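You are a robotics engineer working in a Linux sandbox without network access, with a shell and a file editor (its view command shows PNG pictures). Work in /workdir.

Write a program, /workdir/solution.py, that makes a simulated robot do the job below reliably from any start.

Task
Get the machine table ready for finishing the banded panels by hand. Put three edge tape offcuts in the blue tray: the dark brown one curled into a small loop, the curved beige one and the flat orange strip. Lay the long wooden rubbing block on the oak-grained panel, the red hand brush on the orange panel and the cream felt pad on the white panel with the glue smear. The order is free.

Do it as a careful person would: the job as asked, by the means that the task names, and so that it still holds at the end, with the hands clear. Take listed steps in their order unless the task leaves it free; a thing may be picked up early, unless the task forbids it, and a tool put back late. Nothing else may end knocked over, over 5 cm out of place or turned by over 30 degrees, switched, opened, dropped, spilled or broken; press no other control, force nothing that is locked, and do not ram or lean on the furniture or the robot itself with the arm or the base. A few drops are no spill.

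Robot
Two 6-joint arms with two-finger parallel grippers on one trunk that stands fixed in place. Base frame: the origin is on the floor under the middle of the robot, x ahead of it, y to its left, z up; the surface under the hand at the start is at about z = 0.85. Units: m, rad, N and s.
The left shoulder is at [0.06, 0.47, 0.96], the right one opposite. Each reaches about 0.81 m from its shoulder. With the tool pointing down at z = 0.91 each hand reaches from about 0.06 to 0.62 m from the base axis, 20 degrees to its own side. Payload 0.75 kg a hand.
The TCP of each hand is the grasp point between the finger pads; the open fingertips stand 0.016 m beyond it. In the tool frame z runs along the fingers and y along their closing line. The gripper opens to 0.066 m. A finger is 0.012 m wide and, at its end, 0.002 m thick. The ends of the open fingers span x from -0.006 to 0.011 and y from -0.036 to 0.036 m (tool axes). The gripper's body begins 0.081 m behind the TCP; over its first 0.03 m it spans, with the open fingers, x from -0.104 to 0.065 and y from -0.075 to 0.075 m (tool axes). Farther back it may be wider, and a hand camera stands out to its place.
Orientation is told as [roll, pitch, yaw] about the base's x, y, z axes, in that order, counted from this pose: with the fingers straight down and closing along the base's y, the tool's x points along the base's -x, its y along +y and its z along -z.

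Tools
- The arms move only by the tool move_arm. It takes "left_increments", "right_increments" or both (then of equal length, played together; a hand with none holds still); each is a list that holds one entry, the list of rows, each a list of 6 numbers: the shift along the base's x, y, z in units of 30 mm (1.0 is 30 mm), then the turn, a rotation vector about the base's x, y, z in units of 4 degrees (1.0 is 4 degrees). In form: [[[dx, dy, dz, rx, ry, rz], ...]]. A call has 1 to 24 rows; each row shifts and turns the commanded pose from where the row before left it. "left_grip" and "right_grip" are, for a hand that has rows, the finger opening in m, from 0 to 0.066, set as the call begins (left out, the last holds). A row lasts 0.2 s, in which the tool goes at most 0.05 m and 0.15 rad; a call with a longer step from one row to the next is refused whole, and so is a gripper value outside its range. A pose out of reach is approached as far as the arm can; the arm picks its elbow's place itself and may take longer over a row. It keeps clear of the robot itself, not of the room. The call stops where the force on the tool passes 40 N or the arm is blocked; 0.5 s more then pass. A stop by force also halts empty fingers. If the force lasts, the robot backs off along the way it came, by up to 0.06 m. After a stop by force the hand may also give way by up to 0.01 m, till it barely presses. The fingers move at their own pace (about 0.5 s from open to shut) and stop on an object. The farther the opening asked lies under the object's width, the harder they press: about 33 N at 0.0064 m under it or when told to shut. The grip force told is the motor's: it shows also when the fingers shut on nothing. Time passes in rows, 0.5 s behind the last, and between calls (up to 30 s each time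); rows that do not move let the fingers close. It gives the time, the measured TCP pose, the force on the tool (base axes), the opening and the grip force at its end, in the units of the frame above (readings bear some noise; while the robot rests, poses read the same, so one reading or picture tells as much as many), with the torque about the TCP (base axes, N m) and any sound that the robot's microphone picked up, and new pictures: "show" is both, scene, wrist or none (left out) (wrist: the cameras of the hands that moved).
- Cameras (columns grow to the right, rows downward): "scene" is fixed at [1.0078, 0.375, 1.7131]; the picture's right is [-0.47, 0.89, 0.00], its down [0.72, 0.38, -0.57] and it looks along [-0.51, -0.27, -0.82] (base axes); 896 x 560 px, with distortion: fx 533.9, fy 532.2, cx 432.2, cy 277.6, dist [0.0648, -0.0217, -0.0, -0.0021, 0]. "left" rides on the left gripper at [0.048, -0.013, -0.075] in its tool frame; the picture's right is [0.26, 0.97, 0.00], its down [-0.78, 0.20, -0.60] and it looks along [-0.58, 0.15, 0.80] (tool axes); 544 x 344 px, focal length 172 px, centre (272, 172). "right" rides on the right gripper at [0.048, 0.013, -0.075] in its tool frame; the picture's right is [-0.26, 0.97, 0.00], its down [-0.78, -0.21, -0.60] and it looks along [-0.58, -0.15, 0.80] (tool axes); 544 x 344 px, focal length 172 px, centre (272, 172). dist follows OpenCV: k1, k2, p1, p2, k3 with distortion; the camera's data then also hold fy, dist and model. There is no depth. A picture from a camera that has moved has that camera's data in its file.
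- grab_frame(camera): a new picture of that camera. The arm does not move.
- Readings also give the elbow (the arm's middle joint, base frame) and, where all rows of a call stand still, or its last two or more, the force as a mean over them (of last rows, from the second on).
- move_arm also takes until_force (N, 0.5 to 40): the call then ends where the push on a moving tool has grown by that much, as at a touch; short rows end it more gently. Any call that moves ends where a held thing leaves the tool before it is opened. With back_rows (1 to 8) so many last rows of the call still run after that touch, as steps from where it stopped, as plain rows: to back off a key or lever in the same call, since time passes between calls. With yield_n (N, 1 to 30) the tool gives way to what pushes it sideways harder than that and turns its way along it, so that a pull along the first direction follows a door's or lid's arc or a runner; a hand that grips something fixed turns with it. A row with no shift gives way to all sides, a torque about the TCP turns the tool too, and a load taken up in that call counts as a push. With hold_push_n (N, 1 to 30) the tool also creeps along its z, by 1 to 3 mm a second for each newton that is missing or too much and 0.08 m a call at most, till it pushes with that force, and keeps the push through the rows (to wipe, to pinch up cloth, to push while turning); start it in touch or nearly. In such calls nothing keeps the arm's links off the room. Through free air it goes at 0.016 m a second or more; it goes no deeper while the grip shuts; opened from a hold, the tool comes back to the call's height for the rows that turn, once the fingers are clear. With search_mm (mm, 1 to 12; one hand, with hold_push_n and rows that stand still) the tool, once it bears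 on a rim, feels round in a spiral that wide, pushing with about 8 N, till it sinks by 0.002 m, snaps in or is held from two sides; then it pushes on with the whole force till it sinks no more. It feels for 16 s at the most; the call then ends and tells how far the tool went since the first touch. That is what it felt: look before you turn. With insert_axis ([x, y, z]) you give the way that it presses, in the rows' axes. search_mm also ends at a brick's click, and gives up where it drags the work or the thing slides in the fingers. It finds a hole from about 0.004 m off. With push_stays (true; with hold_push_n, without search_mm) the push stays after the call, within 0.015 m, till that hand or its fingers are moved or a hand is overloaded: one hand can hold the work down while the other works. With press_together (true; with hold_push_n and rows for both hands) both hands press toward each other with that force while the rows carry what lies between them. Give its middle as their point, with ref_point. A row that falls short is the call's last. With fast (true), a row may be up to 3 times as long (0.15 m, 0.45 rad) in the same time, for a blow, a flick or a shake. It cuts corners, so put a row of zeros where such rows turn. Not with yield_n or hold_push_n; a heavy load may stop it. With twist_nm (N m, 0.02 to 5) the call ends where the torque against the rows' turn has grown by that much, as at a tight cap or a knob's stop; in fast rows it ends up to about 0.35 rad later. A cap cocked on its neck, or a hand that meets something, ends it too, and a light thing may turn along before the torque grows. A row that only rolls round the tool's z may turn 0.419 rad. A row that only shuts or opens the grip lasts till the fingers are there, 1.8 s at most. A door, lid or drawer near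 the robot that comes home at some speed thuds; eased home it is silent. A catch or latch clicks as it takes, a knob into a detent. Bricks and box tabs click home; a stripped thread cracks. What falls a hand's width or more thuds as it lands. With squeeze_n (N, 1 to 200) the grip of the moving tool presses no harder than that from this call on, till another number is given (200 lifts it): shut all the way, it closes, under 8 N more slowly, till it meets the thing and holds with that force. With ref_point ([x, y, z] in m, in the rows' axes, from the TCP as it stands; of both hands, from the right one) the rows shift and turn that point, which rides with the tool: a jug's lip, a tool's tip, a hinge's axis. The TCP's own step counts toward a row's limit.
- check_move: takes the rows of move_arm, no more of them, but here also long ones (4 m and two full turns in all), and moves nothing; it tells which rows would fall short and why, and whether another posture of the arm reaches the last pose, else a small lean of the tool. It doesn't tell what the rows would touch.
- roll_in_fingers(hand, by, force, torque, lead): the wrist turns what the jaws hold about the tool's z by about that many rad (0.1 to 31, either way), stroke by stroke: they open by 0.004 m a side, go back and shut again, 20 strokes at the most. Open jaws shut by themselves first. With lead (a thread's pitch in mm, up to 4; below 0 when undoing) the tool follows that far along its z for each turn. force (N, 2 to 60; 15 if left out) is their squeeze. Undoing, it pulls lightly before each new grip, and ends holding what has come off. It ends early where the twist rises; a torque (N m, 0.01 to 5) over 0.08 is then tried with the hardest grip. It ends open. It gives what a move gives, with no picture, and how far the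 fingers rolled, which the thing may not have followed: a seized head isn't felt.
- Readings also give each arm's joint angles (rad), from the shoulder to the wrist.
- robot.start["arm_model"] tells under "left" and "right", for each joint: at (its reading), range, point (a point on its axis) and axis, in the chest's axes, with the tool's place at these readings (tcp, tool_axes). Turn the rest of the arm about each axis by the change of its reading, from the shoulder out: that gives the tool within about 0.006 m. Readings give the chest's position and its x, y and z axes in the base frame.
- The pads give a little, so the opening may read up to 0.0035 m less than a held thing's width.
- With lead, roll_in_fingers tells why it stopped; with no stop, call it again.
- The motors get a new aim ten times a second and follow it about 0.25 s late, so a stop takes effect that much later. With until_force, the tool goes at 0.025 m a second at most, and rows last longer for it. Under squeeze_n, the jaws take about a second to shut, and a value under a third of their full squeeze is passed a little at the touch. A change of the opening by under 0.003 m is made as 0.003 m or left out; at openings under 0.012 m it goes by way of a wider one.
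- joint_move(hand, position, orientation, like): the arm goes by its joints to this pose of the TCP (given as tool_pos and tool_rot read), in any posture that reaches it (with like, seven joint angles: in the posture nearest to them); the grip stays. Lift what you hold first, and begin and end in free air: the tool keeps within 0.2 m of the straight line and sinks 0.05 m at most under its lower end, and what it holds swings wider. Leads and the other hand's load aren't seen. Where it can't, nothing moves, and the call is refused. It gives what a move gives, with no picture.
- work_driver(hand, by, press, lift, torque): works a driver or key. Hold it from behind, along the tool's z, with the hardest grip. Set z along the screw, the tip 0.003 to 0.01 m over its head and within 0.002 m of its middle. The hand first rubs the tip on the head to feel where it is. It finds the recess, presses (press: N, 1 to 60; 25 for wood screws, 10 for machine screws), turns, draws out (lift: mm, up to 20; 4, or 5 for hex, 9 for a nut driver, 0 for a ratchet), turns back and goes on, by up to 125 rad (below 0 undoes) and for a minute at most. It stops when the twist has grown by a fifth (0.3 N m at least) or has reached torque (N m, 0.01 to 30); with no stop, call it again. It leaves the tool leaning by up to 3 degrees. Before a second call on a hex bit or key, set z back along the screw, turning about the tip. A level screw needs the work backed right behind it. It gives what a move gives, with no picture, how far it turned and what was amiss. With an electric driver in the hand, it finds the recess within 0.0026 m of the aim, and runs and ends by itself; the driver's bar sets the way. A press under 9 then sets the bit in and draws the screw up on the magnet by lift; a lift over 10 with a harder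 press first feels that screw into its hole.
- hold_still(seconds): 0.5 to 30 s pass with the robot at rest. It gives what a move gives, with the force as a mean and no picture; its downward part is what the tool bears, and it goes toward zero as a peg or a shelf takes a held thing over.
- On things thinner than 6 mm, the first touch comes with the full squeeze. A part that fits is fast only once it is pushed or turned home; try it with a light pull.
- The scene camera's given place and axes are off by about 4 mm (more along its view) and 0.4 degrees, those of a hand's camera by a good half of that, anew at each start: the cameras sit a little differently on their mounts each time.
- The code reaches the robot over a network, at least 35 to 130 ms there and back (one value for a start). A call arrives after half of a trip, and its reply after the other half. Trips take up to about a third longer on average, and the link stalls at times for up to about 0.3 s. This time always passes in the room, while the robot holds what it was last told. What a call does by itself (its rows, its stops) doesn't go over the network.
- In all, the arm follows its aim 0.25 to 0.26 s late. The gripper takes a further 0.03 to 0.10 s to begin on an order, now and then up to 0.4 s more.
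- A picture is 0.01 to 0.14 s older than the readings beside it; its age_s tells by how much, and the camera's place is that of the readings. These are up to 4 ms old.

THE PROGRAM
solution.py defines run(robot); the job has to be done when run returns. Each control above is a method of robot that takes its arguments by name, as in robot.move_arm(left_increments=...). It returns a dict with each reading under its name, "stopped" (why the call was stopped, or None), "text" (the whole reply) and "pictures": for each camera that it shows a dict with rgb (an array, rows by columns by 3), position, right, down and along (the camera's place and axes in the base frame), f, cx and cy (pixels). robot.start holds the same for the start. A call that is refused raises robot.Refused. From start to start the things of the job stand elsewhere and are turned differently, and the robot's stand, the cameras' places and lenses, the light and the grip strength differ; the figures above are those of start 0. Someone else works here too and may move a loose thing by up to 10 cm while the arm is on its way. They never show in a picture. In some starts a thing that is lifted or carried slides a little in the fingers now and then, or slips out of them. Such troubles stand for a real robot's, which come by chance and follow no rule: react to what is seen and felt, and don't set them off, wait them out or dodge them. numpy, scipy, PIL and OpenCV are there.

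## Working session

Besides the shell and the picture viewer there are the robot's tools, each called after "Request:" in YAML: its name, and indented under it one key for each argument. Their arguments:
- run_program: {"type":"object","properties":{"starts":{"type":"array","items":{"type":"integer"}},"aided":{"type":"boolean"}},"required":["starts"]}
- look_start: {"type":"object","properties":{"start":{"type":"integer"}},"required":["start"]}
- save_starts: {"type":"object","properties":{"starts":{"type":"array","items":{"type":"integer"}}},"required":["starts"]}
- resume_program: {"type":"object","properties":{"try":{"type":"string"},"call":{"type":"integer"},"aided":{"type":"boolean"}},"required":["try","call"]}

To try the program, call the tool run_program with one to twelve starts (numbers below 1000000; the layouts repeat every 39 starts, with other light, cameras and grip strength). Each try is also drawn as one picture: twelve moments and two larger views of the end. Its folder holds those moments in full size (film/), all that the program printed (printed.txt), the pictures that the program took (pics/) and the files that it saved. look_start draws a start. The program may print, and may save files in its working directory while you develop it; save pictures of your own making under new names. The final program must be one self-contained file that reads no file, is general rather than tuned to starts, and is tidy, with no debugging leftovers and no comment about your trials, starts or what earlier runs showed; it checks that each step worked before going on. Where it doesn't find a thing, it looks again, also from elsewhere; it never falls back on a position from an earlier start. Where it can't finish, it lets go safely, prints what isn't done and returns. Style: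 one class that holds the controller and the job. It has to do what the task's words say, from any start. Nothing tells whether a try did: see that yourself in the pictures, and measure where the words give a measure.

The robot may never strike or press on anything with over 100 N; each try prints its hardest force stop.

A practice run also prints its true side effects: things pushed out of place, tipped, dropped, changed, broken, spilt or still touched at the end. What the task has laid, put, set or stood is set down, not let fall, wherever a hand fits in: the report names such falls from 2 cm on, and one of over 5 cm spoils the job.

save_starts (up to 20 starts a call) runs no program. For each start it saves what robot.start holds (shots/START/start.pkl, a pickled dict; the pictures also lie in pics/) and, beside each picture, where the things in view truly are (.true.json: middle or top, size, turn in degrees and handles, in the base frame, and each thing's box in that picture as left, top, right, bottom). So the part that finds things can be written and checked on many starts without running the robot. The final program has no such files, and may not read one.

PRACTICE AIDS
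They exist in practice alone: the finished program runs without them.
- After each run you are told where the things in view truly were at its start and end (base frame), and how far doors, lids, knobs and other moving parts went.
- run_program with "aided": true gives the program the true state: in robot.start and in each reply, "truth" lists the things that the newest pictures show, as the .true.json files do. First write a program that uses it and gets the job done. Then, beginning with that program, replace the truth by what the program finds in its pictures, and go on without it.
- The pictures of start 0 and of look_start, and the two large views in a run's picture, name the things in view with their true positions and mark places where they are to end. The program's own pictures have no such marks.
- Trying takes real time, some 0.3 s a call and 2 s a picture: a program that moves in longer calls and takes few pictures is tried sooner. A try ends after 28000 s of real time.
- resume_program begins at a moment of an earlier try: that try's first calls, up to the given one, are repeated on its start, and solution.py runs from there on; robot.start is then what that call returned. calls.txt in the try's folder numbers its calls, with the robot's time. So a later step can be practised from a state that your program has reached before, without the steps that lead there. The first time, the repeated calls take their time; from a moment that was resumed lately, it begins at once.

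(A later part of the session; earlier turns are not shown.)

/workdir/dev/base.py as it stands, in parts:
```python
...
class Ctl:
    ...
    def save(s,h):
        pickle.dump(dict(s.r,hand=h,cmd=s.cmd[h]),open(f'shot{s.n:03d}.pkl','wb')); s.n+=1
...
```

```bash
cd /workdir; cat src/debug.py; cat src/p2.py
```

```text
# ---------------------------------------------------------------- development logging (not in the final program)
import pickle, sys, time, copy as copy_
sys.path.insert(0, '/workdir/dev')
import truth as _truth
from PIL import Image
_REN = dict(orange='orange panel', oak='oak panel', white='white panel', arc='curve')
_moves = []
_log = open('log.txt', 'w')
def _p(*a): print(*a, file=_log, flush=True)
def _f(v, k=1000, d=1): return '[' + ' '.join(f'{x * k:.{d}f}' for x in v) + ']'
def _e(e): return _f(e[:3]) + _f(e[3:], 1 / DEG)
def _draw(view, things, name):
    im = np.clip(view.rgb, 0, 255).astype(np.uint8).copy()
    for t in things:
        rim = contour(view, t, list(things), 0.004)
        for u in project(view, rim.points): cv2.circle(im, tuple(np.round(u * 8).astype(int)), 5, (0, 255, 0), -1, cv2.LINE_AA, 3)
    Image.fromarray(im).save(name, quality=88)

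class Logged(Job):
    n = 0
    calls = 0
    def report(self, tag, view, truth=None, extra=()):
        o = ''
        T = {_REN.get(k, k): v for k, v in _truth.norm(truth).items()} if truth else {}
        for t in self.things.values():
            if t.share > .12:
                o += f' {t.name[:3]}:{t.match:.2f}/{t.share:.1f}'.replace('0.', '.')
                if t.name in T and t.name != 'curve':
                    d = np.hypot(*(np.array(T[t.name]['centre'][:2]) - (t.pose @ np.r_[0, 0, t.shape.size[2] / 2, 1])[:2])) * 1000
                    if d > 8: o += f'<{d:.0f}>'
        _p(f'  #{self.n} c{self.calls} {tag}{o}')
        _draw(view, list(self.things.values()) + list(extra), f'fit{self.n:03d}.jpg'); self.n += 1
    def command(self, hand, rows, grip=None, **options):
        self.calls += (len(rows) + 23) // 24
        before = self.reading(hand)
        try: super().command(hand, rows, grip, **options)
        finally:
            F = self.reply[hand + '_contact_force']
            _moves.append(dict(c=self.calls, hand=hand, rows=np.array(rows), before=before, after=self.reading(hand), lead=self.lead[hand].copy(), F=F, goal=self.goal, error=self.error[hand].copy(),
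                               options={k: v for k, v in options.items() if 'incr' not in k}, held=self.held and self.held.thing.name, w=self.width(hand), stopped=self.reply['stopped'], q=self.reply.get(hand + '_joint angles'), t=self.reply['clock']))
            self.goal = None
            if np.linalg.norm(F) > 30: _p('    force', F, 'c', self.calls, f'span {joints_for(hand, self.reading(hand))[1]:.3f}')
    goal = None
    def follow(self, hand, frames, **o):
        self.goal = nudged(frames[-1], -self.error[hand]); super().follow(hand, frames, **o)
    def overview(self):
        self.calls += 1
        v = super().overview(); self.report(f'scene edge {self.edge.pose[0, 3]:.4f} {yaw_of(self.edge.pose) / DEG:.1f}', v); return v
    def hand_view(self, hand, **o):
        state = copy_.deepcopy({k: v for k, v in vars(self).items() if k not in ('robot', 'reply', 'clutter', 'things', 'held', 'view')})
        state['things'] = {n: ([s is t.shape for s in SHAPES[n]].index(True), t.pose) for n, t in self.things.items()}
        state['held'] = self.held and (self.held.hand, self.held.thing.name, self.held.grip)
        self.g0, self.e0 = self.held and self.held.grip, self.error[hand].copy()
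        try: self.view = super().hand_view(hand, **o)
        finally:
            if self.reply.get('pictures'): pickle.dump((hand, state, self.reply), open(f'look{self.n:03d}.pkl', 'wb'))
        return self.view
    def watch_slide(self, hand, **o):
        try: super().watch_slide(hand, **o)
        finally:
            if self.held:
                self.tell(hand); _p(f'      overhang {35 - 1000 * (np.linalg.inv(self.edge.pose) @ self.held.thing.pose)[0, 3]:.1f}')
    def look(self, hand, **o):
        v = super().look(hand, **o)
        if not o: self.tell(hand)
        return v
    def tell(self, hand):
        tag = f'{hand[0]} t{self.reply["clock"]:.0f} z{self.tool(hand)[2, 3]:.3f} err{_e(self.error[hand])} d{np.linalg.norm((self.error[hand] - self.e0)[:3]) * 1000:.1f}'
        if self.held:
            e = between(np.linalg.inv(self.g0), np.linalg.inv(self.held.grip)); tag += (f' dgrip{_e(e)}' if abs(e).max() > 1e-6 else '') + f' w{self.width(hand)}'
        self.report(tag, self.view, self.reply.get('truth'))
        if self.held and self.reply.get('truth'):
            T = {_REN.get(k, k): v for k, v in _truth.norm(self.reply['truth']).items()}.get(self.held.thing.name)
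            t = self.held.thing; z = apply(t.pose, np.vstack(t.shape.solids))[:, 2]
            if T: _p(f'      load true tilt {T["tilt"]} z {T["foot_top_z"]} | mine tilt {np.arccos(min(t.pose[2, 2], 1)) / DEG:.0f} z {z.min():.3f} {z.max():.3f}')
    def settle(self, hand, target, rounds=4, shift=0.002):
        c = self.calls; super().settle(hand, target, rounds, shift)
        if rounds > 2: _p(f'    settle x{self.calls - c} miss{_e(between(target, self.tool(hand)))} F{self.reply[hand + "_contact_force"]}')
    def find(self, name, view, least=0.0, near=None, thorough=False):
        old = self.things[name].pose if name in self.things else None
        r = super().find(name, view, least, near, thorough)
        if old is not None or not r: _p('    find', name, 'near' if near is not None else '', 'thorough' if thorough else '', r, (_e(between(old, self.things[name].pose)) + f' {merit_of(self.things[name]):.2f}') if r else '')
        return r
    def plan(self, thing):
        p = super().plan(thing)
        if np.isfinite(p.cost):
            g = p.way.grasp; _p(f'PLAN {thing.name} c{self.calls} cost {p.cost:.1f} ({p.way.cost:.1f}) {p.way.hand} at {_f(g[:2, 3])} tilt {np.arctan2(-g[2, 0], -g[2, 2]) / DEG:.0f} open {p.way.opening}', [(_f(s[:2, 3]), round(yaw_of(s) / DEG)) for s in getattr(p, 'stops', [])] or '')
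        else: _p('PLAN', thing.name, 'none')
        return p
    def lay(self):
        _p('LAY', self.held.thing.name, 'c', self.calls); super().lay()
    def close_on(self, thing, way, opening, **o):
        try: super().close_on(thing, way, opening, **o)
        finally: _p('    closed', self.width(way.hand), self.reply[way.hand + '_finger_force'])
    def recover(self):
        _p('RECOVER c', self.calls, self.reply['stopped'], getattr(self, 'last', '')); super().recover()
    def work(self):
        try: super().work()
        except RuntimeError as e: self.last = str(e)[:80]; raise
    def survey(self):
        _p('SURVEY'); super().survey()
        Image.fromarray(np.uint8(np.clip((height_map(self.resting(), self.clutter) - TABLE) / .18, 0, 1) ** .6 * 255)).save(f'map{self.n:03d}.png')


def run(robot):
    t0, c0 = time.time(), time.process_time()
    try: Logged(robot).run()
    finally: pickle.dump(_moves, open('moves.pkl', 'wb')); _p('real time', round(time.time() - t0), 'cpu', round(time.process_time() - c0))
# ---------------------------------------------------------------- pictures

def project(view, points):
    return to_pixels(view, (points - view.pose[:3, 3]) @ view.pose[:3, :3])


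def to_pixels(view, local):
    depth = local[..., 2:]
    return np.where(depth > 0.01, local[..., :2] / np.maximum(depth, 0.01) * view.focal + view.centre, -1e4)


def sample(image, pixels, outside=0.0):
    """The image's values at pixels, an array of any shape that ends in 2."""
    listed = pixels.reshape(-1, 2)
    padded = np.zeros((len(listed) // 1024 + 1, 1024, 2), np.float32)
    padded.reshape(-1, 2)[:len(listed)] = listed
    values = cv2.remap(image, padded, None, cv2.INTER_LINEAR, borderValue=outside)
    return values.reshape(-1, *image.shape[2:])[:len(listed)].reshape(pixels.shape[:-1] + image.shape[2:])


def silhouettes(view, things):
    """A mask of the pixels that the things cover."""
    mask = np.zeros(view.clear.shape, np.uint8)
    for thing in things:
        for solid in thing.shape.solids:
            local = apply(np.linalg.inv(view.pose) @ thing.pose, solid)
            if local[:, 2].max() > 0.011:
                local[:, 2] = np.maximum(local[:, 2], 0.011)
                cv2.fillConvexPoly(mask, cv2.convexHull(to_pixels(view, local).round().astype(np.int32)), 1)
    return mask


def camera_pose(picture):
    axes = np.array([picture[key] for key in ('right', 'down', 'along')]).T
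    return pose(Rotation.from_matrix(axes).as_matrix(), picture['position'])


def make_view(picture, frame, things=(), table=None):
    """A pinhole view from that pose, with one map for each colour, judged against the table's colour."""
    rgb = np.asarray(picture['rgb'], np.float32)
    focal = np.array([picture['f'], picture.get('fy', picture['f'])])
    centre = np.array([picture['cx'], picture['cy']]) - 0.5
    clear = np.ones(rgb.shape[:2], np.float32)
    if picture.get('dist') is not None:
        lens = np.array([[focal[0], 0, centre[0]], [0, focal[1], centre[1]], [0, 0, 1]])
        rgb, clear = (cv2.undistort(image, lens, np.asarray(picture['dist'], float)) for image in (rgb, clear))
    view = SimpleNamespace(rgb=rgb, focal=focal, centre=centre, pose=frame,
                           clear=cv2.erode(clear, np.ones((3, 3)), borderValue=0))
    logs = np.log(cv2.GaussianBlur(rgb, (0, 0), 0.7) + 6)
    tint = np.dstack([logs[..., 0] - logs[..., 1], logs[..., 1] - logs[..., 2], logs.mean(axis=2)])
    view.table = table_tint(view, tint, things, table)
    view.tint = tint - view.table
    view.colours = colour_maps(view.tint)
    view.colours['cream'] = np.maximum(view.colours['cream'], 0.7 * ramp(rgb.min(axis=2), 240, 250))  # burnt out
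    panel = silhouettes(view, [thing for thing in things if thing.name == 'white panel']) > 0
    if panel.any():  # there, only what is yellower than the panel counts as cream
        yellow = view.tint[panel, 1]
        view.colours['cream'][panel] *= ramp(yellow - np.percentile(yellow, 35), 0.01, 0.03)
    return view


def table_tint(view, tint, things, earlier):
    """The table's red, yellow and light: it is the bluest of the wide, pale surfaces."""
    pixels = project(view, at_height(combinations(np.arange(0.24, 0.9, 0.005), np.arange(-0.4, 0.6, 0.005)), TABLE))
    tints = sample(tint, pixels)[sample(silhouettes(view, things), pixels) == 0]
    tints = tints[(abs(tints[:, :2]).max(axis=1) < 0.2) & (tints[:, 2] > 4.3)]
    if len(tints) < 50:
        return np.float32([0.03, -0.04, 5.1]) if earlier is None else earlier
    return np.median(tints[abs(tints[:, 1] - np.percentile(tints[:, 1], 25)) < 0.025], axis=0)


def colour_maps(tint):
    red, yellow, light = tint[..., 0], tint[..., 1], tint[..., 2]
    hue, strength = np.arctan2(yellow, red) / DEG, np.hypot(red, yellow)

    def hued(low, high, weakest):
        return ramp(hue, low - 5, low + 5) * ramp(hue, high + 5, high - 5) * ramp(strength / weakest, 0.6, 1.4)

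    blue = ramp(-red - 0.5 * yellow, 0.07, 0.17)
    pale = ramp(strength, 0.24, 0.17) * ramp(light, -1.5, -1.2) * ramp(yellow - abs(red), -0.01, 0.02)
    hairline = ramp(red - cv2.GaussianBlur(red, (0, 0), 3), 0.005, 0.015) * ramp(red, 0.012, 0.03)
    brown = np.maximum(ramp(red, 0.04, 0.09), hairline) * ramp(light, -0.2, -0.45) * ramp(yellow - red, 0.11, 0.06)
    return {
        'red': hued(-15, 18, 0.3),
        'orange': hued(24, 53, 0.22 - 0.11 * ramp(light, -0.35, -0.05)) * ramp(light, -1.4, -1.0),  # glare pales it
        'warm': hued(24, 76, 0.2),
        'wood': hued(53, 76, 0.16),
        'beige': hued(42, 80, 0.08),
        'blue': blue,
        'brown': np.maximum(brown, 0.6 * ramp(light, -0.8, -1.2) * (1 - blue)) * ramp(strength, 0.45, 0.35),
        'black': ramp(light, -0.45, -0.75) * ramp(strength, 0.2, 0.12),
        'cream': pale * ramp(yellow, 0.04, 0.07),
        'white': pale * ramp(yellow, 0.015, 0.04) * ramp(light, -0.25, 0.0),
    }


def edge_contrast(thing, inner, outer, tint_change):
    """How clearly a colour ends or changes its shade, which is all there is to see on a ground of like colour."""
    change = np.linalg.norm(tint_change * np.float32([2, 2, 0.4]), axis=-1)
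    worth = 0.7 if thing.pose[2, 3] > TABLE + 0.003 else 0.45
    return np.maximum(inner - outer, worth * inner * ramp(change, 0.04, 0.1))


# ---------------------------------------------------------------- fitting shapes to pictures

def contour(view, thing, blockers=(), spacing=0.005):
    """Points on the thing's outline that the camera sees, with their outward normals."""
    eye = view.pose[:3, 3]
    forward = unit(unit(thing.pose[:3, 3] - eye) - 3 * UP)
    across = unit(np.cross(forward, [1.0, 0.0, 0.0]))
    axes = np.array([across, np.cross(forward, across), forward]).T
    starts, ends, middles = [], [], []
    for part in thing.shape.parts:
        corners = apply(thing.pose, part) - eye
        local = corners @ axes
        order = cv2.convexHull(np.float32(local[:, :2] / np.maximum(local[:, 2:], 0.005)), returnPoints=False)[:, 0]
        starts.append(corners[order])
        ends.append(corners[np.roll(order, -1)])
        middles.append(np.tile(corners.mean(axis=0), (len(order), 1)))
    starts, ends, middles = np.vstack(starts), np.vstack(ends), np.vstack(middles)
    normals = unit(np.cross(starts, ends))
    depth = -np.sum(normals * middles, axis=1)
    counts = np.round(np.linalg.norm(ends - starts, axis=1) / spacing + 0.2).astype(int)
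    edge = np.repeat(np.arange(len(counts)), counts)
    share = (np.arange(len(edge)) - (np.cumsum(counts) - counts)[edge] + 0.5) / counts[edge]
    points, outward = eye + starts[edge] + share[:, None] * (ends - starts)[edge], (normals * np.sign(depth)[:, None])[edge]
    outer = ~pierced(thing, eye, points + 0.0012 * outward, 10.0, slice(len(thing.shape.parts)))
    if thing.shape.colour == 'white':  # a lit side looks like the top, so the edge between them is unsure
        gaps = 7 * np.linalg.norm(points - eye, axis=1, keepdims=True) / view.focal[0]
        outer &= ~pierced(thing, eye, points + gaps * outward, 10.0)
    shown = outer.copy()
    if blockers:
        shown &= sample(view.clear, project(view, points)) > 0.99
        for blocker in blockers:
            if blocker.name != thing.name and shown.any():
                shown[shown] = ~pierced(blocker, eye, points[shown], 0.97, margin=0.001)
    depth = abs(depth)[edge][shown]
    scale = view.focal[0] / np.linalg.norm(points[shown] - eye, axis=1)  # pixels per metre
    return SimpleNamespace(points=points[shown], outward=outward[shown], depth=depth, scale=scale,
                           grain=np.maximum(0.001 * scale, 1), weight=0.1 + ramp(depth * scale, 1, 2.5),
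                           share=shown.sum() / max(outer.sum(), 1))


def flanks(rim, gap):
    """Points about gap inside and outside the contour."""
    return (rim.points - np.minimum(gap, rim.depth)[:, None] * rim.outward,
            rim.points + np.reshape(gap, (-1, 1)) * rim.outward)


def find_edges(view, thing, rim, span):
    """For each contour point: its pixel, its normal, how far along that the colour ends, and how clearly.

    Distances are counted in grains: a pixel or, from close by, a millimetre.
    """
    pixels = project(view, rim.points)
    along = unit(project(view, rim.points + 1e-4 * np.cross(rim.outward, unit(rim.points - view.pose[:3, 3]))) - pixels)
    normals = along[:, ::-1] * [1, -1]
    normals *= np.sign(np.sum(normals * (project(view, rim.points + 1e-4 * rim.outward) - pixels), axis=1))[:, None]
    steps = np.arange(-span - 3, span + 3.1, 0.5)
    across = pixels[:, None] + steps[:, None] * (rim.grain[:, None] * normals)[:, None]
    like, tint, rgb, clear = (sample(image, across) for image in
                              (view.colours[thing.shape.colour], view.tint, view.rgb, view.clear))
    at = np.arange(6, len(steps) - 6)
    contrast = edge_contrast(thing, np.max([like[:, at - k] for k in (2, 3, 4)], axis=0),
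                             (like[:, at + 2] + like[:, at + 4]) / 2,
                             np.mean([tint[:, at - k] - tint[:, at + k] for k in (2, 4, 6)], axis=0))
    contrast *= np.minimum(clear[:, at - 5], clear[:, at + 5]) > 0.99
    slope = np.linalg.norm(rgb[:, at + 1] - rgb[:, at - 1], axis=2)
    merit = contrast * np.sqrt(np.minimum(slope, 40) + 2) * np.exp(-0.5 * (steps[at] / span) ** 2)
    rows, best = np.arange(len(pixels))[:, None], merit.argmax(axis=1)[:, None]
    near = np.clip(best + np.arange(-3, 4), 0, len(at) - 1)
    weight = np.maximum(slope[rows, near] - 0.6 * slope[rows, near].max(axis=1, keepdims=True), 1e-6)
    shift = (weight * steps[at][near]).sum(axis=1) / weight.sum(axis=1)
    return pixels, normals / rim.grain[:, None], shift, contrast[rows, best][:, 0]


def refine(view, things, blockers, camera_play=(0.0, 0.0), spans=(10, 6, 4, 3, 3)):
    """Move the camera and the things, each within its play, until the contours lie on the colour edges."""
    bodies = [view] + things
    first = [item.pose for item in bodies]
    plays = [np.diag(np.repeat(camera_play, 3))] + [thing.play for thing in things]
    moves = np.zeros(6 * len(bodies))
    for span in spans:
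        rows, shifts, weights = [np.zeros((0, len(moves)))], [[]], [[]]
        for k, thing in enumerate(things, 1):
            rim = contour(view, thing, things + blockers)
            thing.share, thing.extent, thing.match = rim.share, np.minimum(rim.scale / 1600, 1).sum(), 0.0
            if len(rim.points) < 4:
                continue
            pixels, normals, shift, contrast = find_edges(view, thing, rim, span)
            thing.match = np.average(ramp(contrast, 0.15, 0.7) * ramp(abs(shift), 2.5, 1.0), weights=rim.weight)
            pull = np.stack([np.sum((project(view, rim.points + 1e-5 * axis) - pixels) * normals, axis=1)
                             for axis in np.eye(3)], axis=1) / 1e-5
            row = np.zeros((len(pull), len(moves)))
            row[:, :6] = -np.c_[pull, np.cross(rim.points - view.pose[:3, 3], pull)] @ plays[0]
            row[:, 6 * k:6 * k + 6] = np.c_[pull, np.cross(rim.points - thing.pose[:3, 3], pull)] @ plays[k]
            rows.append(row)
            shifts.append(shift)
            weights.append(ramp(contrast, 0.2, 0.7) * np.minimum(rim.scale / 1600, 1))
        rows, shifts, weights = np.vstack(rows), np.concatenate(shifts), np.concatenate(weights)
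        step = np.zeros(len(moves))
        for tolerance in (span, span / 2, span / 3, span / 4):
            weighed = rows.T * weights / (1 + ((shifts - rows @ step) / tolerance) ** 2) ** 2
            step = np.linalg.solve(weighed @ rows + np.eye(len(moves)), weighed @ shifts - moves)
        moves += step
        for k, item in enumerate(bodies):
            item.pose = nudged(first[k], plays[k] @ moves[6 * k:6 * k + 6])


def aim_camera(view, things, limit):
    """Turn the camera, by no more than limit, to where the things' contours fit its picture best."""
    angles = np.arange(-limit, limit + DEG / 2, DEG)
    spins = combinations(angles, angles, [-2 * DEG, 0, 2 * DEG])
    turns = Rotation.from_rotvec(spins).as_matrix()
    score = -20 * np.linalg.norm(spins, axis=1)
    for thing in things:
        rim = contour(view, thing, things, 0.01)
        if len(rim.points) >= 4:
            like = cv2.GaussianBlur(view.colours[thing.shape.colour], (0, 0), 2.5)
            inner, outer = (sample(like, to_pixels(view, (points - view.pose[:3, 3]) @ view.pose[:3, :3] @ turns), np.nan)
                            for points in flanks(rim, 5 / rim.scale))
            score += np.nan_to_num(inner - outer) @ rim.scale / view.focal[0]
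    view.pose = view.pose @ pose(turns[score.argmax()])


def locate_camera(view, things, camera_play, limit):
    """Fit camera and things to the picture. A wide search only counts where it does clearly better than a close one."""
    best = None
    for spans in ((6, 4, 3, 3), (14, 10, 6, 4, 3, 3)):
        trial = [copy(item) for item in [view] + things]
        if best and limit:
            aim_camera(trial[0], things, limit)
        refine(trial[0], trial[1:], [], camera_play, spans)
        evidence = sum(thing.extent * ramp(thing.match, 0.45, 0.9) for thing in trial[1:])
        if evidence < 5:
            trial[0].pose = view.pose
        if not best or evidence > 1.05 * best[0] + 4:
            best = (evidence, trial)
        if all(thing.match > 0.8 or thing.extent < 4 for thing in trial[1:]):
            break
    for item, fitted in zip([view] + things, best[1]):
        vars(item).update(vars(fitted))


def candidates(view, form, like, floor, near):
    """The few level poses at the floor's height where the shape's contour fits the edges of that map best."""
    step, tile, pad = np.clip(form.size[1] / 9, 0.003, 0.01), 40, 60
    xs, ys = (np.arange(low - pad * step, high + (pad + tile) * step, step) for low, high in ((0.2, 0.85), (-0.7, 0.7)))
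    ground = sample(cv2.GaussianBlur(like, (0, 0), 0.7), project(view, at_height(combinations(xs, ys), floor)))
    windows = np.lib.stride_tricks.sliding_window_view(ground.reshape(len(xs), len(ys)), (tile, tile))
    eye, found = view.pose[:3, 3], []
    for i, j in combinations(*(np.arange(pad, len(axis) - pad - tile, tile) for axis in (xs, ys))):
        middle = np.array([xs[i + tile // 2], ys[j + tile // 2]])
        if windows[i - 10:i + 11:20, j - 10:j + 11:20].sum() < 10:
            continue
        if near is not None and abs(middle - near[:2, 3]).max() > 0.15 + tile * step / 2:
            continue
        for yaw in np.linspace(0, form.period, int(form.period * form.size[0] / 3.5 / step), endpoint=False):
            rim = contour(view, body('', form, flat(*middle, yaw, floor)), spacing=min(form.size[0] / 12, 0.02))
            if len(rim.points) < 4:
                continue
            layers = []
            for points in flanks(rim, 1.2 * step):
                shadows = eye + (points - eye) * ((floor - eye[2]) / (points[:, 2:] - eye[2]))
                offsets = np.clip(np.round((shadows[:, :2] - middle) / step), -pad, pad).astype(int)
                layers.append(windows[i + offsets[:, 0], j + offsets[:, 1]])
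            score = np.tensordot(rim.weight / rim.weight.sum(), layers[0] * (1 - layers[1]), 1)
            di, dj = np.unravel_index(score.argmax(), score.shape)
            found.append((score.max(), flat(xs[i + di], ys[j + dj], yaw, floor)))
    kept = []
    for score, frame in sorted(found, key=lambda entry: -entry[0])[:80]:
        if score > 0.15 and sum(np.linalg.norm(frame[:2, 3] - other[:2, 3]) < 0.04 for other in kept) < 2:
            kept.append(frame)
    return kept[:8]


def search(view, name, others, near=None, thorough=False):
    """The best fit of the named thing in the view, anywhere or near a pose; None if there is no fair one.

    A thorough search also tries the supports and the other ways in which the thing can lie.
    """
    supports = [other for other in others if thorough and name in GOALS and other.name in SUPPORTS]
    fits = []
    for support in [None] + supports:
        claimed = silhouettes(view, [other for other in others if other is not support])
        unclaimed = view.clear * (1 - cv2.dilate(claimed, np.ones((3, 3))))
        floor, around = (TABLE + SUPPORTS[support.name], support.pose) if support else (TABLE, near)
        for form in SHAPES[name] if thorough else SHAPES[name][:1]:
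            for frame in candidates(view, form, view.colours[form.colour] * unclaimed, floor, around):
                thing = body(name, form, frame)
                thing.play = level_play(0.02, 0.3)
                refine(view, [thing], others, spans=(6, 4, 3, 3))
                lies = name in SUPPORTS or floor_height(others, thing.pose[None, :3, 3]) == floor
                if lies and (near is None or np.linalg.norm(thing.pose[:2, 3] - near[:2, 3]) < 0.16):
                    fits.append(thing)
    return max((thing for thing in fits if merit_of(thing) > 0.62), key=merit_of, default=None)


def merit_of(thing):
    return thing.match * ramp(thing.share, 0.1, 0.7)
```

```bash
cd /workdir; python3 -c "
from PIL import Image
ims=[Image.open(f'runs/019_start63/fit{k:03d}.jpg') for k in (36,37,38,48)]
W=Image.new('RGB',(1088*1,688))
for i,im in enumerate(ims): W.paste(im,((i%2)*544,(i//2)*344))
W=W.resize((1632,1032),Image.LANCZOS); W.save('view/a.png')
im=Image.open('runs/019_start63/fit042.jpg'); im.resize((1792,1120),Image.LANCZOS).save('view/b.png')
"; ls runs/019_start63 | grep -v -e fit -e look; ls runs/019_start63/film
```

```text
calls.txt
film
film.png
log.txt
map003.png
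map032.png
map042.png
map069.png
map075.png
map081.png
map088.png
map094.png
map101.png
map106.png
map111.png
map116.png
map121.png
moves.pkl
pics
printed.txt
solution.py
00_0s.png
01_40s.png
02_86s.png
03_139s.png
04_189s.png
05_271s.png
06_384s.png
07_410s.png
08_460s.png
09_493s.png
10_534s.png
11_575s.png
```

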